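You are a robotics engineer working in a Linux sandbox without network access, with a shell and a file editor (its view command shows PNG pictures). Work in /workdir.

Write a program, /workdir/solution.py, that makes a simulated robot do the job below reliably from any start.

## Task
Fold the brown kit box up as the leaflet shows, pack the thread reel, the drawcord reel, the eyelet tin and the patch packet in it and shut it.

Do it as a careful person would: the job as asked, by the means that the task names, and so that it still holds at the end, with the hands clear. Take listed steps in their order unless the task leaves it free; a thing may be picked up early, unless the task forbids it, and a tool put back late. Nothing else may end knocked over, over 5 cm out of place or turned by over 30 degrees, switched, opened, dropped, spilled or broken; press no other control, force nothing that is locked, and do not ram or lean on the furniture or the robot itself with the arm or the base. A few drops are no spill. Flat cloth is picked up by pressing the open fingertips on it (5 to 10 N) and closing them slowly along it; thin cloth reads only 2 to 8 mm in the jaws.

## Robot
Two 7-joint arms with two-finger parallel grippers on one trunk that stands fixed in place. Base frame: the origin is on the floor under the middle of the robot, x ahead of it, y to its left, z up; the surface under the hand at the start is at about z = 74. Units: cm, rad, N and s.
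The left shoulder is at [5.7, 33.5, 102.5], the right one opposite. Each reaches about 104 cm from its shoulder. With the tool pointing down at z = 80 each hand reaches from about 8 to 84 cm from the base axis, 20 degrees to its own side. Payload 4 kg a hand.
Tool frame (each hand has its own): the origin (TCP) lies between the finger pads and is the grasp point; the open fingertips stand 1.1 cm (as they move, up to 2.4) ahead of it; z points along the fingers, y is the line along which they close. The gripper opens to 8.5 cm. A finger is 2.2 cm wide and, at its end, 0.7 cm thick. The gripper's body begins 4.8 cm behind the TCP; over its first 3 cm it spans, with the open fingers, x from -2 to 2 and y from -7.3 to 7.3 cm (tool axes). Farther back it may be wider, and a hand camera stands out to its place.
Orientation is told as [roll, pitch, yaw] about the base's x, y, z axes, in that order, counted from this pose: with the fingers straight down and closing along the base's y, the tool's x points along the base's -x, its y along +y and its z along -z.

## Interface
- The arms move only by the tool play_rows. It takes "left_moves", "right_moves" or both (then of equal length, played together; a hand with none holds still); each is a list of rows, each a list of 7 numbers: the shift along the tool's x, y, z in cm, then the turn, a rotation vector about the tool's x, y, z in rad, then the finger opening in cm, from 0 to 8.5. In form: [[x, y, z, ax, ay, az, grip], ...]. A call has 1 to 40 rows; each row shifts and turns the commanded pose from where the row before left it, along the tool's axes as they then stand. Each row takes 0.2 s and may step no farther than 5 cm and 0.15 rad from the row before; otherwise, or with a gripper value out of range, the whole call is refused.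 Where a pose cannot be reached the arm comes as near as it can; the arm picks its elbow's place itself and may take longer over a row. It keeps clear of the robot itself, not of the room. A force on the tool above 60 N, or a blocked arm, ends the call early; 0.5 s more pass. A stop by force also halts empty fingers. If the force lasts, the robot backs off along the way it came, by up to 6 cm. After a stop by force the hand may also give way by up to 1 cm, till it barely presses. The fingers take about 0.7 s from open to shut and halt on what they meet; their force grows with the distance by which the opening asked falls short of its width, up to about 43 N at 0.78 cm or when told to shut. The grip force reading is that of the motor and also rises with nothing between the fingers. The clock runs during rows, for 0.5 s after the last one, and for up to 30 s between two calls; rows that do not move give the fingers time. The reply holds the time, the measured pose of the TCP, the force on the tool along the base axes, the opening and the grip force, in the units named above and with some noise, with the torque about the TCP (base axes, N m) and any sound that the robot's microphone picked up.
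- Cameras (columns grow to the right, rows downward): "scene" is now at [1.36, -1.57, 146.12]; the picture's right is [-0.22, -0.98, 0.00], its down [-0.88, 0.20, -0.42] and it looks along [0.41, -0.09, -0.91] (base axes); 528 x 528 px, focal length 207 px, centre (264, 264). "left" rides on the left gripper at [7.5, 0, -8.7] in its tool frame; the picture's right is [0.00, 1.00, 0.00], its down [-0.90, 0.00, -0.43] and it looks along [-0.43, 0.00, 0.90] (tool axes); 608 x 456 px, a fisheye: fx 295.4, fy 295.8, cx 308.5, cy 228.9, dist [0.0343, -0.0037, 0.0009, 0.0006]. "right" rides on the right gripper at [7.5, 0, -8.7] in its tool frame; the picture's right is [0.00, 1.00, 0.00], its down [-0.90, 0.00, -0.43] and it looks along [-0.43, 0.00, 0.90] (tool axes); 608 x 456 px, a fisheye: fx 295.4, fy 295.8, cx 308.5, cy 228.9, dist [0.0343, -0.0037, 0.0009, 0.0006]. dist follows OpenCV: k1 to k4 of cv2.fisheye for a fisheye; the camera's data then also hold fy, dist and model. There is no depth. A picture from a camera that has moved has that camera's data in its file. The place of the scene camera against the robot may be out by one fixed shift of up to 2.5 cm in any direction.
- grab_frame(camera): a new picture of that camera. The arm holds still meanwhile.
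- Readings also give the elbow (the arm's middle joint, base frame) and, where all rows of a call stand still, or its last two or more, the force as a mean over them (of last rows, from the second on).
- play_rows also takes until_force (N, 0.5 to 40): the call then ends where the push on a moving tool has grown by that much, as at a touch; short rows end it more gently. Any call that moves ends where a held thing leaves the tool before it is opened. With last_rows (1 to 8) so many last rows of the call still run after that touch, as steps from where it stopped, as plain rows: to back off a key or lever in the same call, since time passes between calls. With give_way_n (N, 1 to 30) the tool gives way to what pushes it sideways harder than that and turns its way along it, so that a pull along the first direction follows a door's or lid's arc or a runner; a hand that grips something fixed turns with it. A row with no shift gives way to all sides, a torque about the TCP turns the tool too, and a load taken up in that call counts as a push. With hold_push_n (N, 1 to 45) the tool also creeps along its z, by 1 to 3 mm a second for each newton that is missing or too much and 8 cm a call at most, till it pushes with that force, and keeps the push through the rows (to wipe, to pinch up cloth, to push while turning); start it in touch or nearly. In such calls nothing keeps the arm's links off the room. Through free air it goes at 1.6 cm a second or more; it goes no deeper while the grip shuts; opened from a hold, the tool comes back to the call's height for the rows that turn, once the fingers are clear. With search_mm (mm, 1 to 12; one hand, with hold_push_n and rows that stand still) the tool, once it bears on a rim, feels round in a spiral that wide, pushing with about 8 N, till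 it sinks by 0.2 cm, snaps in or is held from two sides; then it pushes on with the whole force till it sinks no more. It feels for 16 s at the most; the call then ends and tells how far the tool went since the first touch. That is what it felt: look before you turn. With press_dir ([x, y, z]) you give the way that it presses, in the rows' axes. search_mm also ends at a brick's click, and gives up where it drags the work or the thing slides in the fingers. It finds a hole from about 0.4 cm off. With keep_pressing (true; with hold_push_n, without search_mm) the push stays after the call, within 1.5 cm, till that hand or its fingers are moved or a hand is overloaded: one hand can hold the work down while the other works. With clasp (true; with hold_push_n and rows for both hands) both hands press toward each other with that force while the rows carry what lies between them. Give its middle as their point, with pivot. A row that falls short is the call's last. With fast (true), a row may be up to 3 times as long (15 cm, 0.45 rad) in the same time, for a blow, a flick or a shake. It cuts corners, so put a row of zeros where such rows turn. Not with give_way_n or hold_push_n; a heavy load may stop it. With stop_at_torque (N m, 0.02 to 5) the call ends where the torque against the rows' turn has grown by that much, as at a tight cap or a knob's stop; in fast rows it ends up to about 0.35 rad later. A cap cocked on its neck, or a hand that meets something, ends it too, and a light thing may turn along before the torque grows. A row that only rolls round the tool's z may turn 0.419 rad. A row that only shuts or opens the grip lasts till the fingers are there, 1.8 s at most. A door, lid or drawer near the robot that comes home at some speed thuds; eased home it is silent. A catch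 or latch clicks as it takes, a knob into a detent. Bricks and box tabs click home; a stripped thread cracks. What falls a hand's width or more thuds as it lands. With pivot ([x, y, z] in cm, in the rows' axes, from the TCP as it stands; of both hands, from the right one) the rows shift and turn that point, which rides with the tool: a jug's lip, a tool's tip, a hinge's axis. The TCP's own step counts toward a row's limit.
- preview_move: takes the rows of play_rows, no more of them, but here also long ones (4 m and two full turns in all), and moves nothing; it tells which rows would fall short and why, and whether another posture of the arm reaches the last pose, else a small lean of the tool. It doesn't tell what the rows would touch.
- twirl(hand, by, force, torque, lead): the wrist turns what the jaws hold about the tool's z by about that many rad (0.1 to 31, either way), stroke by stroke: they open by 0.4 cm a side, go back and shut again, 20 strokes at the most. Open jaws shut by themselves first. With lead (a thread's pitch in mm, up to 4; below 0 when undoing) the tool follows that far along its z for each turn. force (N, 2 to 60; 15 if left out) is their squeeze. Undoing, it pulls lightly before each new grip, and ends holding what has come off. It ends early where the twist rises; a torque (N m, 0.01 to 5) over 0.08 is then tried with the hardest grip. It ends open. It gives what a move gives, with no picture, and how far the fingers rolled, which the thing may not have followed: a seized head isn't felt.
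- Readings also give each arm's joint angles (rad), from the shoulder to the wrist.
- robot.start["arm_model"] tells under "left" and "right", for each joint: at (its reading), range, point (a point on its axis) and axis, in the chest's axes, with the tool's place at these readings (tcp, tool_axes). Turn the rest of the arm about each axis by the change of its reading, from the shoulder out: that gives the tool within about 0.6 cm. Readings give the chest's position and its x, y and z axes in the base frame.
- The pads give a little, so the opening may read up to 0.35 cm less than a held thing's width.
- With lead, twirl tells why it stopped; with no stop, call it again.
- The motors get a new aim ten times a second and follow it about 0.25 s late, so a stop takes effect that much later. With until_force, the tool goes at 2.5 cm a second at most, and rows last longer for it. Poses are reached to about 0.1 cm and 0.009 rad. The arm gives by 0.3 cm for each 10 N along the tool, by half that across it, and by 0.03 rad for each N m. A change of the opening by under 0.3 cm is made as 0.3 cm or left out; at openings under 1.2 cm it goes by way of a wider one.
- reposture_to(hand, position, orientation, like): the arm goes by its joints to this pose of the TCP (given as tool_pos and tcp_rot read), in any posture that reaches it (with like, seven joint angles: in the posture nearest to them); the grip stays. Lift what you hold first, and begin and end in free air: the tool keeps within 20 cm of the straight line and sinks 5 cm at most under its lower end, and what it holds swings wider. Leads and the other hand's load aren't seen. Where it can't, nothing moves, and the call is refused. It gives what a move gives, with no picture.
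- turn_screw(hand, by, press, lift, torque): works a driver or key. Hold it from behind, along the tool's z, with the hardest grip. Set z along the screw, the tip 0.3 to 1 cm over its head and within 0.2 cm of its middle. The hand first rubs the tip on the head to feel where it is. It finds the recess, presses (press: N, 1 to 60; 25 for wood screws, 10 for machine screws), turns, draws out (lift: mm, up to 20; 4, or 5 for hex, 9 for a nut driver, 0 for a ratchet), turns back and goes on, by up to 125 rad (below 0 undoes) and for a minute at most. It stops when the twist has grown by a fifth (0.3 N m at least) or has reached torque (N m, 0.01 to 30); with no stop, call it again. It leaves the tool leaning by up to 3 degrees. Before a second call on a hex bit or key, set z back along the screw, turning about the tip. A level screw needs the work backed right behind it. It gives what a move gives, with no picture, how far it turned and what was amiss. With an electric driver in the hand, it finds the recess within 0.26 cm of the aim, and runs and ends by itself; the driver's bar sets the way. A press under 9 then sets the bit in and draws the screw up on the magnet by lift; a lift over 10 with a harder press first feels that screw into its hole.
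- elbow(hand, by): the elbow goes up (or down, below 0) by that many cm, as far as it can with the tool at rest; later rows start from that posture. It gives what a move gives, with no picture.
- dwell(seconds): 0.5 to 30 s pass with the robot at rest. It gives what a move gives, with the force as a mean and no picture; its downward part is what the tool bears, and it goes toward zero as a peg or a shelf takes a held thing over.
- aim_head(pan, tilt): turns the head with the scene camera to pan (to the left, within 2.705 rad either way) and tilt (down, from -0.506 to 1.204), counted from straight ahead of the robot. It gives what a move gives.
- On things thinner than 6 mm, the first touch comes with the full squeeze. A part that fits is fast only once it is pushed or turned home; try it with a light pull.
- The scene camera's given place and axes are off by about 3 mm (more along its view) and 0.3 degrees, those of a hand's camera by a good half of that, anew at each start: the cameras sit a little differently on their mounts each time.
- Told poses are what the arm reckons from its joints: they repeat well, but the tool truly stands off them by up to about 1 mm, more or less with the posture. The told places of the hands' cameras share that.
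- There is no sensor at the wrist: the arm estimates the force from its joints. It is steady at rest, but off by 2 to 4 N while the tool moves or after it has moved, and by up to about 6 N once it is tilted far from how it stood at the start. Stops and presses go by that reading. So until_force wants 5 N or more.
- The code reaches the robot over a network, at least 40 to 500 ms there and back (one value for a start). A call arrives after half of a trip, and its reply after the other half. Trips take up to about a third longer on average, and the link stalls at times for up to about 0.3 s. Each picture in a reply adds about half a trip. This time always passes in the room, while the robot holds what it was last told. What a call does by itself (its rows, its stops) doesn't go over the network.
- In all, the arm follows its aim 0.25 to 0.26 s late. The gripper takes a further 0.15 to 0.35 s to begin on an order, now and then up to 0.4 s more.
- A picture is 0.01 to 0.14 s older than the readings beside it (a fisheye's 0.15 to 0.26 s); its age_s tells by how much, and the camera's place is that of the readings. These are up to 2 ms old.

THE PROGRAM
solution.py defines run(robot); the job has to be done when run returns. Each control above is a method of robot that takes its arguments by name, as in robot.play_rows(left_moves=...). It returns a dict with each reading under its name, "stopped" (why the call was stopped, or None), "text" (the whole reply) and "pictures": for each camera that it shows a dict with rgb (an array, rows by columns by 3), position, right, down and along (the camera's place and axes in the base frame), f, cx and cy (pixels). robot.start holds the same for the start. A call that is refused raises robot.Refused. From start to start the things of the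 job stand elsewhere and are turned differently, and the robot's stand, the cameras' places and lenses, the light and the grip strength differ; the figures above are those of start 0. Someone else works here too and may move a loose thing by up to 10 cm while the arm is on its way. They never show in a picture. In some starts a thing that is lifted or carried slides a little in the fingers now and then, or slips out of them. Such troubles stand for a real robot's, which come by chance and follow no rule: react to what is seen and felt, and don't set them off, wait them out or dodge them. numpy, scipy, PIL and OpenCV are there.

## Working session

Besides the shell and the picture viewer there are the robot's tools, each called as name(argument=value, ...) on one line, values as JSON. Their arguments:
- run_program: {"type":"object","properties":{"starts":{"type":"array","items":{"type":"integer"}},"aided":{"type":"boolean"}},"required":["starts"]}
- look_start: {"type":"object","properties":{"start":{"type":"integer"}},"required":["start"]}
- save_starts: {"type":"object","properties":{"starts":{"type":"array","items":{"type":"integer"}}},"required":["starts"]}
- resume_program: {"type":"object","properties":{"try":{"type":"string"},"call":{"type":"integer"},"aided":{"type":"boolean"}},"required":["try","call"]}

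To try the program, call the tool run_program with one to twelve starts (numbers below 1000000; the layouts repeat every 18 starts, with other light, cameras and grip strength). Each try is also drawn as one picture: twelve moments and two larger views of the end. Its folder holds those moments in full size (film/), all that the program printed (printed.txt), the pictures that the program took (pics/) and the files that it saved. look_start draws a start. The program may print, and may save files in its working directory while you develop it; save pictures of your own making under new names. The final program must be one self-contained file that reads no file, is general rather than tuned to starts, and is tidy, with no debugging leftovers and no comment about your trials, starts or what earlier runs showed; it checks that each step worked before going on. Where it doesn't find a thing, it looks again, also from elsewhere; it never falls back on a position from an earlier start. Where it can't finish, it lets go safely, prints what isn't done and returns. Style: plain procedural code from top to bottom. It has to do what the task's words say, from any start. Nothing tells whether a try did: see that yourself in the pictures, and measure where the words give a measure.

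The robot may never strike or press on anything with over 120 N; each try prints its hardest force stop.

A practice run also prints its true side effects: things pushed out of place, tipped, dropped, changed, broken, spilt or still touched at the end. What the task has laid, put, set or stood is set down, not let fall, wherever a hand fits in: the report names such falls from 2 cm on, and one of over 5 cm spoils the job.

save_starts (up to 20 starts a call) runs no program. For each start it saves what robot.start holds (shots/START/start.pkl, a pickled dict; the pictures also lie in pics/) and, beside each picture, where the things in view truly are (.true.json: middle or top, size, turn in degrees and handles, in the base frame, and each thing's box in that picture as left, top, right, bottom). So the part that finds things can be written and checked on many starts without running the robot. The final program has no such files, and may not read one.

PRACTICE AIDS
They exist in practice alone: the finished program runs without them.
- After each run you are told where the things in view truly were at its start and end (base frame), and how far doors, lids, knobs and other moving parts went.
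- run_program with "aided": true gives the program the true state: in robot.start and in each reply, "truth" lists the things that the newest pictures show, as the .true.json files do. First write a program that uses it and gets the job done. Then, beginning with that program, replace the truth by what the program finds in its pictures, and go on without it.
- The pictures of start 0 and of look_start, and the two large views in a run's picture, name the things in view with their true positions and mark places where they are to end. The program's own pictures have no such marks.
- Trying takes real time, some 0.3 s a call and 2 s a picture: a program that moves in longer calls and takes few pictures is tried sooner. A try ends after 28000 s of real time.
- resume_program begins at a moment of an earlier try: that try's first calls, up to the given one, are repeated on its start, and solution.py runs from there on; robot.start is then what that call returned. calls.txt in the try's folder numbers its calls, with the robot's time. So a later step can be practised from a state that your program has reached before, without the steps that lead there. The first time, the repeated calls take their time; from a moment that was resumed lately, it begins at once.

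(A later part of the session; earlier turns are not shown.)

```bash
cd /workdir && cat src/a_head.py src/d_box.py src/e_see.py dev/truth.py dev/hooks.py
```

```text
"""Fold the kit box up as its leaflet shows, pack the four sewing things in it and shut it.

Lengths are in cm, angles in degrees unless they are joint angles. The box frame has its origin on
the table under the middle of the box's floor, with Y toward the front wall and Z up.
"""
import cv2
import numpy as np
from scipy.optimize import least_squares
from scipy.spatial.transform import Rotation

HANDS = ("left", "right")
UP = np.array([0.0, 0.0, 1.0])
TOOL_DOWN = np.diag([-1.0, 1.0, -1.0])

# The things to pack: width, length and height.
THINGS = {"patch packet": (3.4, 5.0, 2.2), "thread reel": (3.0, 3.0, 3.2),
          "drawcord reel": (4.4, 4.4, 2.4), "eyelet tin": (3.9, 3.9, 2.0)}

# What the program knows at the moment: the last readings, the aims of the hands, the things seen.
world = {}


class Failed(Exception):
    """A step could not be done."""


# ---------------------------------------------------------------------------- geometry

def turn(axis, degrees):
    return Rotation.from_rotvec(np.radians(degrees) * np.asarray(axis, float)).as_matrix()


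def unit(v):
    return np.asarray(v, float) / np.linalg.norm(v, axis=-1, keepdims=True)


def cos(degrees):
    return np.cos(np.radians(degrees))


def sin(degrees):
    return np.sin(np.radians(degrees))


def box_axes(box=None):
    return turn(UP, (world["box"] if box is None else box)[2])


def from_box(points, box=None):
    """Box frame to base frame; a box pose is (x, y, yaw)."""
    box = world["box"] if box is None else box
    return np.asarray(points, float) @ box_axes(box).T + [box[0], box[1], world["table"]]


def to_box(points):
    return (np.asarray(points, float) - from_box([0, 0, 0])) @ box_axes()


def attitude(camera_side, lean_x=0.0, lean_y=0.0):
    """Tool axes with the fingers down, the hand camera toward the given bearing, and the wrist
    leaning toward +X and +Y by the given angles."""
    return turn([1, 0, 0], -lean_y) @ turn([0, 1, 0], lean_x) @ turn(UP, camera_side - 180) @ TOOL_DOWN


def tip_reach(opening):
    """How far the fingertips stand ahead of the TCP."""
    return float(np.interp(opening, [0, 2, 4, 6, 7.3, 8.5], [2.43, 2.45, 2.28, 1.92, 1.55, 1.11]))


def tip_pose(point, axes, opening=0.0, spot=(0, 0, 0)):
    """The pose that puts a spot of the fingers (tool axes, from the middle of the tips) on a point.
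    Point and axes are in the box frame; a pose is (TCP, tool axes, opening) in the base frame."""
    axes = box_axes() @ axes
    return from_box(point) - axes @ (np.asarray(spot, float) + UP * tip_reach(opening)), axes, opening


def shifted(pose, by, opening=None):
    return pose[0] + np.asarray(by, float), pose[1], pose[2] if opening is None else opening



# ---------------------------------------------------------------------------- model of the box

X, Y = np.eye(3)[:2]
MIDDLE = 0.15  # height of the middle of the flat board, where the creases turn


def both_halves(half):
    return half + [(-x, y) for x, y in reversed(half)]


# Each panel: the panel it hangs on, the way it points when flat, and its outline on the flat blank,
# which begins and ends on its crease. Near and far are as the robot sees them.
PANELS = {
    "floor": (None, Y, both_halves([(7.65, -8.15), (7.65, 8.15)])),
    "front wall": ("floor", Y, both_halves([(7.75, 8.15), (7.75, 13.25)])),
    "wall top": ("front wall", Y, both_halves([(7.3, 13.25), (7.3, 13.95)])),
    "inner wall": ("wall top", Y, both_halves([(7.3, 13.95), (7.3, 18.7), (5.9, 18.7), (5.8, 19.1), (2.3, 19.1), (2.2, 18.7)])),
    "back wall": ("floor", -Y, both_halves([(7.75, -8.15), (7.75, -13.29)])),
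    "lid": ("back wall", -Y, both_halves([(7.25, -13.29), (7.25, -28.56)])),
    "flap": ("lid", -Y, both_halves([(6.6, -28.56), (6.35, -30.6), (5.6, -32.8)])),
}
for name, sign in (("near", -1), ("far", 1)):
    PANELS[name + " side"] = ("floor", sign * X, [(sign * x, y) for x, y in ((7.65, -7.82), (12.75, -7.82), (12.75, 7.82), (7.65, 7.82))])
    PANELS[name + " wing"] = ("lid", sign * X, [(sign * x, y) for x, y in (
        (7.25, -13.8), (9.0, -14.8), (10.4, -16.6), (11.35, -18.8), (11.35, -26.5), (7.25, -27.7))])
    for part, end in ((" front ear", 1), (" back ear", -1)):
        PANELS[name + part] = (name + " side", end * Y, [(sign * x, end * y) for x, y in (
            (7.9, 7.82), (7.9, 13.65), (11.5, 13.65), (12.5, 11.8), (12.5, 7.82))])


def crease_of(name):
    """The middle of a panel's crease on the flat blank."""
    outline = PANELS[name][2]
    return np.array([*np.add(outline[0], outline[-1]) / 2, MIDDLE])


def placings(angles):
    """For each panel, the axes and the shift that take it from the flat blank to its place in the box frame.
    The floor's angle is how far the tray is tipped up about the back wall's crease."""
    spin, hinge = turn(X, angles["floor"]), crease_of("back wall")
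    placed = {"floor": (spin, hinge - spin @ hinge)}
    for name, (parent, flat, _) in PANELS.items():
        if parent:
            (axes, shift), hinge = placed[parent], crease_of(name)
            spin = turn(np.cross(flat, UP), angles[name])
            placed[name] = axes @ spin, axes @ (hinge - spin @ hinge) + shift
    return placed


def hinge_of(name, along=0.0):
    """A point of a panel's crease, `along` from its middle, the way the panel points when it is
    unfolded and the way it swings first, all in the box frame."""
    parent, flat, _ = PANELS[name]
    axes, shift = placings(world["angles"])[parent]
    return axes @ (crease_of(name) + along * np.abs(np.cross(flat, UP))) + shift, axes @ flat, axes @ UP


def tipped(points, angle):
    """Points of the box frame, turned about the back wall's crease."""
    hinge = crease_of("back wall")
    return (np.asarray(points, float) - hinge) @ turn(X, angle).T + hinge


def card_points(angles=None):
    """Points all over the box, in the box frame."""
    points = []
    for name, (axes, shift) in placings(angles or world["angles"]).items():
        outline = np.array([[*corner, MIDDLE] for corner in PANELS[name][2]])
        rim = np.concatenate([np.linspace(a, b, int(np.linalg.norm(b - a) / 1.5) + 1, endpoint=False)
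                              for a, b in zip(outline, np.roll(outline, -1, 0))])
        inner = [(share * rim + (1 - share) * rim.mean(0))[::skip] for share, skip in ((0.65, 2), (0.3, 4))]
        points.append(np.concatenate([rim, *inner]) @ axes.T + shift)
    return np.concatenate(points)


def raised_points(angles=None):
    points = card_points(angles)
    return np.concatenate([points[points[:, 2] > 1.0], [-50 * UP]])


# ---------------------------------------------------------------------------- pictures

def take_picture(hand):
    return call("grab_frame", camera=hand)["pictures"][hand]


def project(picture, points):
    """Where points of the base frame lie in a hand camera's fisheye picture."""
    local = (points - picture["position"]) @ np.array([picture["right"], picture["down"], picture["along"]]).T
    sideways = np.hypot(local[..., 0], local[..., 1]) + 1e-9
    angle = np.minimum(np.arctan2(sideways, local[..., 2]), 1.5)
    bent = angle * np.polyval([*picture["dist"][::-1], 1], angle ** 2)
    return local[..., :2] * (bent / sideways)[..., None] * [picture["f"], picture["fy"]] + [picture["cx"], picture["cy"]]


def top_view(picture, middle, yaw, height, xs, ys):
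    """The picture as seen from above on a level plane: rows along the turned x, columns along the turned y."""
    axes = turn(UP, yaw)
    points = [middle[0], middle[1], world["table"] + height] + xs[:, None, None] * axes[:, 0] + ys[:, None] * axes[:, 1]
    return cv2.remap(picture["rgb"], project(picture, points).astype(np.float32), None, cv2.INTER_LINEAR).astype(np.float32)


def find_border(pictures, measure, length, yaws, nearest):
    """The straight border of a given length on the table, beyond x = `nearest`, across which a measure
    of the colour rises most clearly. Gives its clearness from 0 to 1, its middle and its yaw."""
    xs, ys = np.arange(-50, 55, 0.3), np.arange(-60, 60, 0.6)
    middle, best = np.array([50.0, -10.0]), (-1.0,)
    for yaw in yaws:
        rises = []
        for picture in pictures:
            view = top_view(picture, middle, yaw, 0.0, xs, ys)
            rises.append(np.clip(cv2.filter2D(measure(view), -1, np.array([[-1.0], [-1], [0], [1], [1]]) / 180), -1, 1))
            rises[-1][cv2.erode(view.max(2), np.ones((7, 3))) < 6] = 0
        score = cv2.blur(np.max(rises, 0), (int(length / 0.6), 3), borderType=cv2.BORDER_CONSTANT)
        score[middle[0] + xs[:, None] * cos(yaw) - ys * sin(yaw) < nearest] = 0
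        row, column = np.unravel_index(score.argmax(), score.shape)
        best = max(best, (score.max(), *(middle + turn(UP, yaw)[:2, :2] @ [xs[row], ys[column]]), yaw))
    return best[0], np.array([*best[1:3], world["table"]]), best[3]


def find_table_and_leaflet(pictures):
    """The table's edge is where the wood begins, and the leaflet's foot where the white paper does."""
    clearness, middle, yaw = find_border(pictures, lambda rgb: rgb[..., 0] - 0.6 * rgb[..., 2], 110, np.arange(-10, 10.1, 1.0), 5)
    if clearness < 0.3:
        return False
    world["edge"] = middle, turn(UP, yaw) @ X
    clearness, foot, yaw = find_border(pictures, lambda rgb: np.minimum(rgb[..., 2], 1.6 * rgb[..., 2] - 0.6 * rgb[..., 0]), 42,
                                       np.arange(-30, 30.1, 1.5), middle[0] + 15)
    if clearness < 0.45:
        return False
    leaning = np.array([[0, sin(30), cos(30)], [1, 0, 0], [0, cos(30), -sin(30)]])
    world["leaflet"] = foot - 0.3 * X, turn(UP, yaw) @ leaning, np.array([[-21, 0, 0], [21, 30.5, 1.0]])
    return True


def overview(x):
    """Pictures from both hands, high over the table."""
    poses = {hand: (np.array([x, y, world["table"] + 36]), attitude(0.0), 0.0) for hand, y in zip(HANDS, (14, -26))}
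    for hand in HANDS:
        rise(hand, 22.0)
    for hand in HANDS:
        go_to(hand, [[poses[hand]]])
    return [take_picture(hand) for hand in HANDS]


def survey():
    """Find the table's edge, the leaflet, the box and the things; from several places if need be."""
    for ahead in (0, 6, -6, 3):
        x = world["edge"][0][0] + 27 + ahead if "edge" in world else 52 + ahead
        pictures = overview(np.clip(x, 38, 62))
        if ("leaflet" in world or find_table_and_leaflet(pictures)) and find_all(pictures):
            return
    raise Failed("the box or the things could not be found")
def use_truth():
    b=true_box()
    if b is None: log('   no truth for the box'); return
    world['angles'].update(true_angles()); world['box']=true_box()
def true_things():
    for n in THINGS:
        if n in DEV['fresh']: world['things'][n]=(np.array([*DEV['T'][n]['centre'][:2],74.]),DEV['T'][n]['yaw']+90.*(DEV['T'][n]['size'][0]<DEV['T'][n]['size'][1]))
def look(hand,*names):
    p=take_picture(hand); keep('look',pics=[p],names=names,hand=hand); old=world['box']; use_truth()
    if np.linalg.norm((world['box']-old)*[1,1,0.3])>2.5: raise Failed('the box has been moved')
def find_box(pictures,reach,turns):
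    keep('find',pics=pictures); use_truth(); return True
def find_all(pictures):
    keep('all',pics=pictures); use_truth(); true_things()
    if len(world['things'])<4:
        call('grab_frame',camera='scene'); true_things()
    log('   edge',world['edge'][0],'leaflet',world['leaflet'][0],world['things']); return True
def look_at_thing(hand,name):
    p=take_picture(hand); keep('thing',pics=[p],name=name); old=world['things'][name][0]; true_things()
    if np.linalg.norm((world['things'][name][0]-old)[:2])>2.5: raise Failed('the thing has been moved')

# ======== dev hooks
import json, time, traceback, pickle, sys
np.set_printoptions(precision=2, suppress=True, linewidth=200)
DEV = {'T': {}, 'n': 0, 'fresh': set(), 'k': 0}
LOG=None
def log(*a):
    global LOG
    LOG=LOG or open('log.txt','w'); print(*a,file=LOG,flush=True)
TN={'near side':'right side','far side':'left side','near front ear':'right front ear','far front ear':'left front ear','near back ear':'right back ear','far back ear':'left back ear','front wall':'front wall','wall top':'wall top','inner wall':'inner wall','back wall':'back wall','lid':'lid','near wing':'right lid wing','far wing':'left lid wing','flap':'lid flap'}
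SH=dict(zip(TN,'Ns Fs Nfe Ffe Nbe Fbe FW WT IW BW Lid Nw Fw Fl'.split()))
def dev_take(r):
    if 'truth' in r:
        DEV['fresh']=set()
        for t in r['truth']: DEV['T'][t['name']]=t; DEV['fresh'].add(t['name'])
def true_angles():
    A={n:DEV['T']['brown kit box '+t]['now'] for n,t in TN.items() if 'brown kit box '+t in DEV['fresh']}
    if 'brown kit box' in DEV['fresh']: A['floor']=float(DEV['T']['brown kit box'].get('tilt',0))
    return A
def true_box():
    A=dict(world['angles'],**true_angles()); pl=placings(A); P=[]
    for n,t in TN.items():
        if 'brown kit box '+t in DEV['fresh']:
            ax,sh=pl[PANELS[n][0]]; c=crease_of(n)
            if 'wing' in n: c[1]=-20.92
            P.append((DEV['T']['brown kit box '+t]['pivot'][:2],(ax@c+sh)[:2]))
    if len(P)<3: return None
    A=np.array([p[0] for p in P]); B=np.array([p[1] for p in P])
    a=A-A.mean(0); c=B-B.mean(0); yaw=np.degrees(np.arctan2((c[:,0]*a[:,1]-c[:,1]*a[:,0]).sum(),(a*c).sum()))
    return np.array([*(A-B@turn(UP,yaw)[:2,:2].T).mean(0),yaw])
def dev_state(full=False):
    s=''; last=DEV.setdefault('ang',{})
    for n,a in true_angles().items():
        if full or abs(a-last.get(n,0))>0.9: s+=f" {SH.get(n,'tilt')}={a:.0f}"; last[n]=a
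    v=true_box() if DEV['T'] else None
    if v is not None and (full or (np.abs(v-DEV.get('bv',0))*[1,1,0.3]).max()>0.2): s+=f" box={np.round(v,1)}"; DEV['bv']=v
    for n in THINGS:
        if n in DEV['fresh']:
            t=DEV['T'][n]; v=np.array([*t['centre'],t.get('tilt',0)/10])
            if np.abs(v-DEV.get(n,v)).max()>0.25: s+=f" {n.split()[0]}={v}"; DEV[n]=v
            DEV.setdefault(n,v)
    return s
_call=call
def call(control, **a):
    try: r=_call(control, **a)
    except Exception as e:
        DEV['n']+=1; log('#',DEV['n'],control,'RAISED',str(e)[:200]); raise
    DEV['n']+=1; dev_take(r)
    f=sys._getframe(1); names=[]
    while f and f.f_code.co_name not in('run','_run'):
        if f.f_code.co_name not in('move','move_hands','<lambda>','<listcomp>','<genexpr>','take_picture','_take_picture'): names.append(f.f_code.co_name)
        f=f.f_back
    hs=[a['hand']] if 'hand' in a else [h for h in HANDS if h+'_moves' in a]
    s=f"#{DEV['n']} {'<'.join(names[:2])} "
    if hs and 'box' in world and 'left_tool_pos' in r:
        for h in hs:
            s+=f"{h[0]}{np.round(to_box(fingertips(h)),1)} F{np.round(force(h)@box_axes()).astype(int)}"+(f" w{r[h+'_opening']:.2f} g{r[h+'_grasp_force']:.0f}" if r[h+'_opening']>0.3 else '')
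        if len(hs)==1 and np.linalg.norm(force(other(h)))>44: s+=f" H{np.round(force(other(h))@box_axes()).astype(int)}"
        if control=='reposture_to' and np.abs(joints(h)-a['like']).max()>0.3: s+=f" dq{np.abs(joints(h)-a['like']).max():.2f}"
    else: s+=a.get('camera',control)
    s+=dev_state()
    if r['stopped']: s+=' touch' if 'as much as was asked' in r['stopped'] else ' STOP '+r['stopped'][:150]
    if 'out of reach' in r['text']: s+=' SHORT'
    if r.get('heard'): s+=f" <<{r['heard']}>>"
    log(s)
    return r
def plain_world(): return {k:(dict(v) if isinstance(v,dict) else v) for k,v in world.items() if k not in('robot',)}|{'now':{k:v for k,v in world['now'].items() if k not in('pictures','truth','text')}}
def keep(tag,**more):
    DEV['k']+=1
    d={'truth':{n:DEV['T'][n] for n in DEV['fresh']},'true angles':true_angles(),'true box':true_box() if DEV['T'] else None,'world':plain_world(),'call':DEV['n'],**more}
    pickle.dump(d,open(f"look{DEV['n']:04d}_{tag}.pkl",'wb'))
for _n in ('best_way','best_pair'):
    def _w(f=globals()[_n],n=_n):
        def g(*a,**k):
            r=f(*a,**k)
            if r[-1]<1.5: log('   margin',n,a[0],round(r[-1],2),[int(x[0]) for x in r[:2]] if n=='best_pair' else r[0])
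            return r
        return g
    globals()[_n]=_w()
_best_place=best_place
def best_place(step):
    g=_best_place(step); log('   place',step,world['box'],np.round(room_for(step,world['box'][None]),1),'->',g,[round(room_for(s,g[None])[0],1) .item() for s in FINGER_SPOTS]); return g
def _step(what,f,i):
    def g(*a):
        log(f"== {i} {what} t={world['now']['time']:.0f} call {DEV['n']}"); pickle.dump(plain_world(),open(f"state{DEV['n']:04d}_{i}.pkl",'wb'))
        try: return f(*a)
        except Failed as e: log('   FAILED',e); raise
    return g
STEPS=[(s[0],_step(s[0],s[1],i),*s[2:]) for i,s in enumerate(STEPS)]
_begin=begin
def begin(robot):
    dev_take(robot.start); _begin(robot)
```

```bash
cd /workdir && cat src/f_fold.py
```

```text
# ---------------------------------------------------------------------------- hands at the card

SHUT_FINGERS = np.array([[x, y * side, z] for x in (-1.1, 1.1) for side in (-1, 1)
                         for y, z in ((0.55, 0), (1.25, -0.6), (1.25, -3.0))])


def against(point, normal, axes, gap=0.0):
    """The pose in which the shut fingers lie against a panel, at a point of its middle plane."""
    return tip_pose(point + normal * (MIDDLE + gap - (SHUT_FINGERS @ axes.T @ normal).min()), axes)


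def on_face(hinge, angle, radius, axes, gap=0.0):
    """The fingers against the outer face of a panel that stands at `angle`, `radius` from its crease."""
    crease, flat, first = hinge
    return against(crease + radius * (flat * cos(angle) + first * sin(angle)), flat * sin(angle) - first * cos(angle), axes, gap)


def on_edge(hinge, angle, length, axes):
    """The back of the upright fingers against the edge of a rising panel."""
    crease, flat, _ = hinge
    return tip_pose(crease + flat * (length * cos(angle) + 1.3) + UP * max(0.15, length * sin(angle) - 1.8), axes)


def lid_slope():
    """How steeply the back wall rises from the table."""
    return max(0.0, world["angles"]["back wall"] - world["angles"]["floor"])


def holding_path(spot, axes):
    """From above down to a spot of the card; a spot on the raised lid is taken down with it."""
    if spot[1] < -8.15 and lid_slope() > 10:
        path = [tip_pose(tipped([*spot, 1.3], -a), axes) for a in np.linspace(lid_slope() + 5, 0, 5)]
        return [shifted(path[0], 5 * UP), *path]
    return [tip_pose([*spot, z], axes) for z in (12.0, 1.3)]


def holds_for(hand, spots, card, upright=False):
    """Ways to set the shut fingers on a spot that has the table under it, leaning to the hand's own side, clear of the given card."""
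    leans = [(0, 0)] * upright + [(0, 25), (0, 15), (0, 35), (20, 15), (-20, 15), (20, 25), (-20, 25), (20, 35), (-20, 35), (0, 45), (-20, 45), (20, 45)]
    all_axes = [attitude(side, lean_x, lean_y * outward(hand)) for lean_x, lean_y in leans for side in (0, 90, 180, 270)]
    spots = [spot for spot in spots if (from_box([*spot, 0]) - world["edge"][0]) @ world["edge"][1] > 2.0]
    balls = hand_balls(0.0)

    def is_clear(spot, axes):
        middles = (balls[:, :3] - UP * tip_reach(0)) @ axes.T + [*spot, 0.4]
        return ball_gap(middles, balls[:, 3], card, np.zeros(len(card))) > 0.2

    holds = [(spot, axes) for spot in spots for axes in all_axes if is_clear(spot, axes)]
    if not holds:
        raise Failed("there is no spot at which to hold the box")
    return holds


def make_way(hand, q):
    """Park the other hand if it stands where this one is to go, or in its way."""
    beside, sizes = arm_balls(other(hand), joints(other(hand))[None], aim(other(hand))[2])
    if ball_gap(*arm_balls(hand, q[None], 0.0), beside[0], sizes)[0] < 3 or sweep_gap(hand, joints(hand), q, 0.0) < 0:
        park(other(hand))


def take_places(hand, options, spots, newtons, brace=(0, 0, 0), card=None):
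    """The other hand holds the card down at one of the spots, and this one goes to the first pose of
    the option that has the most room beside it. Gives that option's number."""
    holder = other(hand)
    holds = holds_for(holder, spots, raised_points() if card is None else card)
    (number, q), (hold, hold_q), margin = best_pair(hand, options, [holding_path(*each) for each in holds])
    if margin < 0:
        raise Failed("there is no room for both hands at the box")
    for each in HANDS:
        rise(each, 12.0)
    make_way(holder, hold_q)
    travel(holder, holding_path(*holds[hold])[0], hold_q)
    look(holder)
    move(holder, *holding_path(*holds[hold]), step=2.0)
    press_down(holder, newtons, brace)
    if holds[hold][0][1] < -8.15:
        world["angles"]["floor"] = world["angles"]["back wall"]
    travel(hand, options[number][0], q)
    return number


def pad_at(hinge, out, height, axes):
    """The fingers a little open, with the pad of the outer one facing a crease from `out` away."""
    crease, flat, _ = hinge
    axes = turn(np.cross(UP, flat), 5.5) @ axes
    return tip_pose(crease * [1, 1, 0] + flat * out + UP * height, axes, 5.0, (0, 2.5 * np.sign(flat @ axes[:, 1]), 0))


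def scoop(hand, hinge, length, axes, squeeze, top):
    """Lift a flat panel by its edge: a finger's pad, pressed on the table, pushes against the edge and
    goes up along its arc. True if the panel came along."""
    def at(out, height):
        return pad_at(hinge, out, height, axes)

    move(hand, at(length + 0.8, 3.0), at(length + 0.8, 0.7))
    move(hand, at(length + 0.8, -0.25), step=0.3, rest=2)
    floor = measured(hand)[0][2] - at(0, 0)[0][2]
    arc = [at((length - squeeze) * cos(a), (length - squeeze / 2) * sin(a) + floor) for a in np.linspace(0, top, 16)[1:]]
    move(hand, at(length + 0.8, floor - 0.2), at(length - squeeze, floor - 0.2), step=0.5, rest=2)
    move(hand, *arc[:5], rest=2)
    lifted = force(hand) @ box_axes() @ hinge[1] > 6
    move(hand, *arc[5:], rest=3)
    move(hand, at(length + 0.5, length), at(length + 3.5, length + 1.0), step=1.5)
    set_opening(hand, 0.0)
    return lifted


# ---------------------------------------------------------------------------- room to work

# Where each step puts the fingers: hand, X, Y, the least and the most distance from that hand's
# shoulder, and whether the fingers go down to the table's level there.
FINGER_SPOTS = {
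    "near side, left hand": [("left", -14.2, 3, 26, 69, True), ("left", -4.3, 3, 26, 70, True)],
    "near side, right hand": [("right", -14.2, -3, 26, 69, True), ("left", 0, 0, 24, 83, True)],
    "far side, right hand": [("right", 14.2, -3, 26, 69, True), ("left", -7, 2, 24, 78, True)],
    "front ears": [("left", -11.5, 10.5, 20, 76, False), ("left", 11.5, 10.5, 20, 76, False)],
    "back ears": [("right", -11.5, -10.5, 20, 76, False), ("right", 11.5, -10.5, 20, 76, False)],
    "front wall": [("left", 0, 20.5, 26, 69, True), ("left", 0, 5, 26, 69, True)],
    "lid": [("right", -12.8, -25, 26, 69, True), ("right", 12.8, -25, 26, 69, True), ("right", 0, -34.2, 26, 69, True),
            ("left", 0, -19, 24, 83, True), ("left", 0, 11.5, 26, 69, False), ("left", 0, -3, 26, 74, True)],
}


def laid_out(points, boxes):
    """For each box pose, where points of the box frame lie over the table."""
    c, s = cos(boxes[:, 2:]), sin(boxes[:, 2:])
    return np.stack([boxes[:, :1] + c * points[:, 0] - s * points[:, 1], boxes[:, 1:2] + s * points[:, 0] + c * points[:, 1]], -1)


def clearances(places):
    """For places over the table: how far they are inside its edge, from the leaflet, and from the loose things."""
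    middle, normal = world["edge"]
    foot, axes, _ = world["leaflet"]
    along = np.clip((places - foot[:2]) @ axes[:2, 0], -21, 21)
    behind = np.clip((places - foot[:2]) @ unit(axes[:2, 2]), 0, 20)
    nearest = foot[:2] + along[..., None] * axes[:2, 0] + behind[..., None] * unit(axes[:2, 2])
    things = [np.linalg.norm(places - place[:2], axis=-1) - THINGS[name][1] / 2 for name, (place, _) in world["things"].items()]
    return (places - middle[:2]) @ normal[:2], np.linalg.norm(places - nearest, axis=-1), np.min([np.full(places.shape[:-1], 99.0), *things], 0)


def room_for(step, boxes):
    """For each box pose, the margin in cm by which the hands have room for a step.
    Low fingers must be well on the table or well off it, so as not to catch on its edge."""
    spots = FINGER_SPOTS[step]
    places = laid_out(np.array([spot[1:3] for spot in spots], float), boxes)
    inside, to_leaflet, to_things = clearances(places)
    margins = [to_leaflet.min(1) - 2.5, to_things.min(1) - 1.8]
    for k, (hand, _, _, least, most, low) in enumerate(spots):
        reach = np.linalg.norm(places[:, k] - shoulder_of(hand)[:2], axis=1)
        margins += [(reach - least) / 1.5, (most - reach) / 1.5] + [np.abs(inside[:, k] + 1.2) - 2.0, inside[:, k] + 7] * low
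    return np.min(margins, 0)


def best_place(step):
    """The pose near the present one with room for this step and, as far as can be, for the later ones."""
    box, steps = world["box"], list(FINGER_SPOTS)
    outline = cv2.convexHull(card_points()[:, :2].astype(np.float32))[:, 0].astype(float)
    outline = np.vstack([[0, 0], [3, -21], outline, (outline + np.roll(outline, 1, 0)) / 2])
    grid = np.stack(np.meshgrid(np.arange(-12, 12.1, 0.75), np.arange(-18, 18.1, 1.5), np.arange(-15, 21, 3.0)), -1)
    boxes = grid.reshape(-1, 3) + [box[0], box[1], 0]
    score = 4 * np.minimum(room_for(step, boxes), 1.5) - 0.06 * np.linalg.norm((boxes - box) * [1, 1, 0.5], axis=1) - 0.03 * np.abs(boxes[:, 2])
    for later in steps[max(2, steps.index(step) + 1):]:
        score += np.clip(room_for(later, boxes), -4, 1.5) * (0.2 if later == "lid" else 1.0)
    for share in (0.5, 1.0):
        inside, to_leaflet, to_things = clearances(laid_out(outline, box + share * (boxes - box)))
        score += 40 * np.minimum(np.minimum(np.minimum(to_leaflet, to_things).min(1) - 2.0 * share, inside[:, :2].min(1) - 8.5 * share), 0)
    return boxes[score.argmax()]


def carried(pose, start, end):
    """A pose that rides along while the box goes from one place to another."""
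    spin = turn(UP, end[2] - start[2])
    return spin @ (pose[0] - from_box([0, 0, 0], start)) + from_box([0, 0, 0], end), spin @ pose[1], pose[2]


def slide_box(goal):
    """Slide the blank over the table with a fingertip on its floor and one on its lid."""
    start, spots = world["box"], {"left": [(0, 3), (4, 3)], "right": [(0, -22), (5, -22), (5, -16)]}
    end = start + (goal - start) * [1.1, 1.1, 1.25]
    holds = {hand: holds_for(hand, spots[hand], raised_points(), True) for hand in HANDS}
    options = {hand: [[*holding_path(*hold), carried(holding_path(*hold)[-1], start, end)] for hold in holds[hand]] for hand in HANDS}
    *chosen, margin = best_pair("left", options["left"], options["right"])
    if margin < 0:
        raise Failed("there is no room to slide the box")
    for hand in HANDS:
        rise(hand, 12.0)
    for hand, (number, q) in zip(HANDS, chosen):
        make_way(hand, q)
        travel(hand, options[hand][number][0], q)
    look("right")
    move_hands({hand: holding_path(*holds[hand][number]) for hand, (number, _) in zip(HANDS, chosen)})
    for hand in HANDS:
        press_down(hand, 9)
    move_hands({hand: [carried(aim(hand), start, box) for box in np.linspace(start, end, 6)[1:]] for hand in HANDS}, step=0.8, rest=2)
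    move_hands({hand: [(measured(hand)[0], *aim(hand)[1:]), shifted(aim(hand), 14 * UP)] for hand in HANDS})
    world["box"] = goal
    find_box([take_picture(hand) for hand in HANDS], 5.0, 12.0)


def make_room(step):
    """Slide the box to a better place for as long as the hands lack room for a step."""
    for _ in range(4):
        room, goal = room_for(step, world["box"][None])[0], best_place(step)
        if room > min(0.3, room_for(step, goal[None])[0] - 0.7):
            return
        slide_box(goal)


# ---------------------------------------------------------------------------- folding

SPRING = 0.64  # the share of a further bend that a crease keeps


def fold_up(name, hand, length, alongs, spots, overbend, wanted):
    """Raise a flat panel and bend it past its place, until it springs back into the wanted range of angles."""
    radius = min(3.4, length - 1.35)
    flat = PANELS[name][1]
    choices = [(along, attitude(side + 90 * abs(flat[0]))) for along in alongs for side in (0, 180)]
    options = []
    for along, axes in choices:
        hinge = crease_of(name) + along * np.abs(np.cross(flat, UP)), flat, UP
        options.append([pad_at(hinge, length + 0.8, height, axes) for height in (12, 0)] +
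                       [on_edge(hinge, 0, length, axes), on_face(hinge, overbend, radius, axes)])
    lying = dict(world["angles"], floor=world["angles"]["back wall"])
    along, axes = choices[take_places(hand, options, spots, 38 if "side" in name else 33, flat, raised_points(lying))]
    squeeze, target, underbend, last = 1.2, np.mean(wanted), np.mean(wanted) - 22, None
    for _ in range(7):
        look(hand, name)
        angle, hinge = world["angles"][name], hinge_of(name, along)
        if wanted[0] - 3 * (last == "in" and overbend >= 174) <= angle <= wanted[1]:
            return
        if angle > 15:
            set_opening(hand, 0.0)
        if angle > wanted[1]:
            underbend -= (last == "out") * min(25, (angle - target) / SPRING)
            back = [on_face((hinge[0], -flat, UP), 180 - a, radius, axes) for a in (angle + 25, angle, underbend)]
            move(hand, shifted(back[0], 6 * UP), *back, step=1.0, rest=2)
            move(hand, back[1], back[0], step=1.0)
            last, world["angles"][name] = "out", target
        elif angle > 15 or scoop(hand, hinge, length, axes, squeeze, 60):
            overbend = min(174, overbend + (last == "in" and angle > target - 25) * (target - angle) / SPRING)
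            rising = [on_edge(hinge, a, length, axes) for a in range(0, 90, 10)]
            bending = [on_face(hinge, a, radius, axes) for a in np.linspace(90, overbend, 9)]
            move(hand, rising[0])
            move(hand, *rising, *bending, step=1.0, rest=2)
            wait(5)
            move(hand, *bending[::-2], shifted(bending[0], 3.5 * box_axes() @ flat), step=1.5)
            last, world["angles"][name] = "in", target
        else:
            squeeze = min(squeeze + 0.3, 1.9)
        rise(hand, 12.0)
    raise Failed(f"the {name} could not be folded")


def fold_side(which):
    sign = -1 if which == "near" else 1
    hand = "left" if which == "near" and world["edge"][0][0] - shoulder_of("right")[0] < 30 else "right"
    make_room(f"{which} side, {hand} hand")
    fold_up(which + " side", hand, 5.1, [y * outward(hand) for y in (1, 3, 5)],
            [(-sign * x, y * outward(hand)) for y in (0, -2) for x in (0, 1.5, 3)], 168.0, (87, 97))


def fold_ears(which):
    """Swing both ears at one end of the box in, past square, so that they stay about square."""
    hand, end = ("left", 1) if which == "front" else ("right", -1)
    make_room(which + " ears")
    names = {-1: f"near {which} ear", 1: f"far {which} ear"}

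    def path(sign, axes, angles):
        return [on_face(hinge_of(names[sign], -0.4 * sign), a, 3.7, axes) for a in angles]

    choices = [attitude(side, lean) for lean in (0, -10, 10, -20, 20) for side in (0, 90, 180, 270)]
    options = [[shifted(path(-1, axes, [-45])[0], 9 * UP), *path(-1, axes, (-45, 100, 160)), *path(1, axes, (-45, 100, 160))] for axes in choices]
    axes = choices[take_places(hand, options, [(0, -end * y) for y in (4, 2, 0)], 30)]
    overbend = {-1: 157.0, 1: 157.0}
    for attempt in range(4):
        look(hand, *names.values(), "near side", "far side")
        short = [sign for sign in names if world["angles"][names[sign]] < 84]
        if not short:
            break
        for sign in short:
            angle = world["angles"][names[sign]]
            overbend[sign] = min(170, overbend[sign] + (attempt > 0 and angle > 60) * (91 - angle) / SPRING)
            start = path(sign, axes, [angle - 45])[0]
            move(hand, shifted(start, 7 * UP), start)
            move(hand, *path(sign, axes, np.linspace(angle - 45, overbend[sign], 16)), step=1.2, rest=2)
            wait(4)
            move(hand, *path(sign, axes, np.linspace(overbend[sign], 65, 8)), step=1.5)
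            rise(hand, 9.0)
            world["angles"][names[sign]] = 91.0
        move(hand, tip_pose([0, 10 * end, 13], axes))
    else:
        raise Failed(f"the {which} ears could not be folded")
    for side in ("near side", "far side") if which == "back" else ():
        nudge = [on_face(hinge_of(side, -5.5), a, 3.4, axes) for a in (60, 97)]
        move(hand, shifted(nudge[0], 6.5 * UP), nudge[0])
        move(hand, nudge[1], step=0.7, rest=2)
        move(hand, nudge[0], shifted(nudge[0], 6.5 * UP), step=2.0)
        world["angles"][side] = 91.5


def fold_front():
    """Raise the front wall and roll the inner wall over the ears, down until its tabs click into the floor."""
    hand, parts = "left", ("front wall", "wall top", "inner wall")
    make_room("front wall")
    hinge = hinge_of("front wall")

    def rolled(angle, axes):
        top = hinge[0] + 5.1 * UP + 0.7 * (UP * cos(angle / 2) - Y * sin(angle / 2))
        return on_face((top, UP, -Y), angle, 3.3, turn(X, -np.interp(angle, [0, 60, 120, 175], [0, 20, 20, 0])) @ axes)

    def raised(angle, axes):
        spin = turn(X, angle)
        return on_face((hinge[0] + 5.8 * spin @ Y, spin @ Y, spin @ UP), 60, 3.0, turn(X, -np.interp(angle, [30, 90], [33, 20])) @ axes)

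    def behind(height, axes):
        return tip_pose([0, 19.9, height], turn(X, -15) @ axes)

    inner, choices = (crease_of("inner wall"), Y, UP), [attitude(side) for side in (0, 180)]
    options = [[pad_at(inner, 5.55, 12, axes), pad_at(inner, 5.55, 0, axes), behind(1.3, axes), raised(0, axes),
                rolled(100, axes), rolled(150, axes), tip_pose([0, 6.6, 1.2], turn(X, 6.5) @ axes)] for axes in choices]
    axes = choices[take_places(hand, options, [(0, -y) for y in (4, 3, 2)], 40, Y)]
    look(hand)

    # The inner wall's crease is worked soft first: were the wall top to give before it, the tabs would jam on the floor.
    if sum(world["angles"][part] for part in parts) < 20:
        if not any(scoop(hand, inner, 4.75, axes, squeeze, 75) for squeeze in (1.2, 1.5, 1.8)):
            raise Failed("the front wall could not be lifted")
    world["angles"].update(zip(parts, (55.0, 20.0, 80.0)))
    move(hand, behind(6, axes), behind(1.3, axes))
    press_down(other(hand), 37, -Y)
    move(hand, *[raised(a, axes) for a in range(0, 91, 10)], *[rolled(a, axes) for a in range(75, 151, 15)], step=1.0, rest=2)

    # The fingers go down inside and pry the inner wall flush; then their knuckle presses the wall's top.
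    move(hand, tip_pose([0, 5.6, 2.3], axes), tip_pose([0, 6.9, 2.2], axes), step=0.3, rest=3)
    wall, knuckle = to_box(fingertips(hand))[1] + 1.5, (0, 1.3 * np.sign(axes[1, 1]), -3.95)
    world["clicks"], seated = 0, False
    for ahead, height, lean in ((1.2, 5.6, 0), (0.8, 4.9, 0), (1.1, 4.6, 4), (1.1, 4.0, 5), (1.1, 3.6, 6), (1.0, 3.3, 6), (1.0, 3.0, 6.5),
                                (0.9, 2.7, 6.5), (0.9, 2.45, 6.5), (0.8, 2.2, 6.5), (0.8, 2.0, 6.5), (0.7, 1.8, 6.5)):
        move(hand, tip_pose([0, wall + ahead, height], turn(X, lean) @ axes, 0, knuckle), step=0.1, rest=3)
        if seated or np.linalg.norm(force(hand)) > (44 if world["clicks"] >= 2 else 53):
            break
        if np.linalg.norm(force(other(hand))) > 46:
            press_down(other(hand), 37, -Y)
        seated = world["clicks"] >= 2
    move(hand, tip_pose([0, wall - 1.3, 2.2], axes), step=0.3, rest=2)
    move(hand, tip_pose([0, 4.5, 2.4], axes), step=0.5)
    rise(hand, 12.0)
    if world["clicks"] == 0:
        raise Failed("the inner wall's tabs did not click in")
    world["angles"].update(zip(parts, (90.0, 92.0, 87.0)))


def raise_back():
    """Crease the back wall: it is held down while the tray is tipped up against it. The tray then
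    stays tipped, with the lid flat on the table."""
    hand = "left"
    make_room("lid")

    def pushing(angle, axes, gap):
        return against(tipped([0, 8.15, 2.6], angle), turn(X, angle) @ Y, axes, gap)

    choices = [attitude(side, 0, lean) for lean in (35, 45) for side in (0, 180, 90, 270)]
    options = [[shifted(pushing(0, axes, 2), 10 * UP), *[pushing(a, axes, 0) for a in (0, 45, 93)]] for axes in choices]
    swept = np.concatenate([raised_points(dict(world["angles"], **{"floor": a, "back wall": a})) for a in (0, 30, 60, 93)])
    axes = choices[take_places(hand, options, [(0, -11.8)], 30, card=swept)]
    look(hand)
    start = world["angles"]["floor"]
    move(hand, pushing(start, axes, 1.5))
    move(hand, pushing(start, axes, -0.5), step=0.5, rest=2)
    move(hand, *[pushing(a, axes, -0.5) for a in np.linspace(start, 93, 20)], step=1.5, rest=2)
    wait(10)
    move(hand, *[pushing(a, axes, -0.5) for a in range(88, 54, -5)], step=1.5, rest=2)
    move(hand, pushing(55, axes, 2), step=0.5, rest=2)
    world["angles"].update({"floor": 41.0, "back wall": 41.0})
    rise(hand, 19.0)
    look(hand, "floor")
    if world["angles"]["back wall"] < 20:
        raise Failed("the back wall could not be raised")


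def fold_wing(which):
    sign = -1 if which == "near" else 1
    fold_up(which + " wing", "right", 4.1, (-2.2, -4.2), [(-sign * x, y) for y in (-20, -18, -22) for x in (0, 2, 4)], 162.0, (92, 101))


def fold_flap():
    """The flap is left short of square: its spring against the inner wall is what keeps the lid shut."""
    fold_up("flap", "right", 4.24, (0,), [(0, y) for y in (-20, -18, -22)], 124.0, (62, 76))


def lower_tray():
    """Push the tipped tray back onto its floor; the back wall and the lid rise behind it."""
    hand = "right"
    rise("left", 17.0)
    park("left")
    rise(hand, 24.0)
    start = world["angles"]["floor"]

    def pushing(angle, axes):
        return tip_pose(tipped([0, -1, 0.7], angle), axes)

    choices = [attitude(side, 0, -15) for side in (0, 180)]
    axes = choices[go_to(hand, [[shifted(pushing(start + 8, axes), 14 * UP), pushing(start + 8, axes), pushing(0, axes)] for axes in choices])]
    look(hand, "floor")
    start = world["angles"]["floor"]
    if start > 5:
        move(hand, shifted(pushing(start + 10, axes), 8 * UP), pushing(start + 10, axes))
        move(hand, *[pushing(a, axes) for a in np.linspace(start + 5, 0, 10)], step=0.6, rest=3)
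        world["angles"]["floor"] = 0.0
        rise(hand, 24.0)
        look(hand, "floor")
    if world["angles"]["floor"] > 5:
        raise Failed("the tray could not be set back on its floor")
    park(hand)
```

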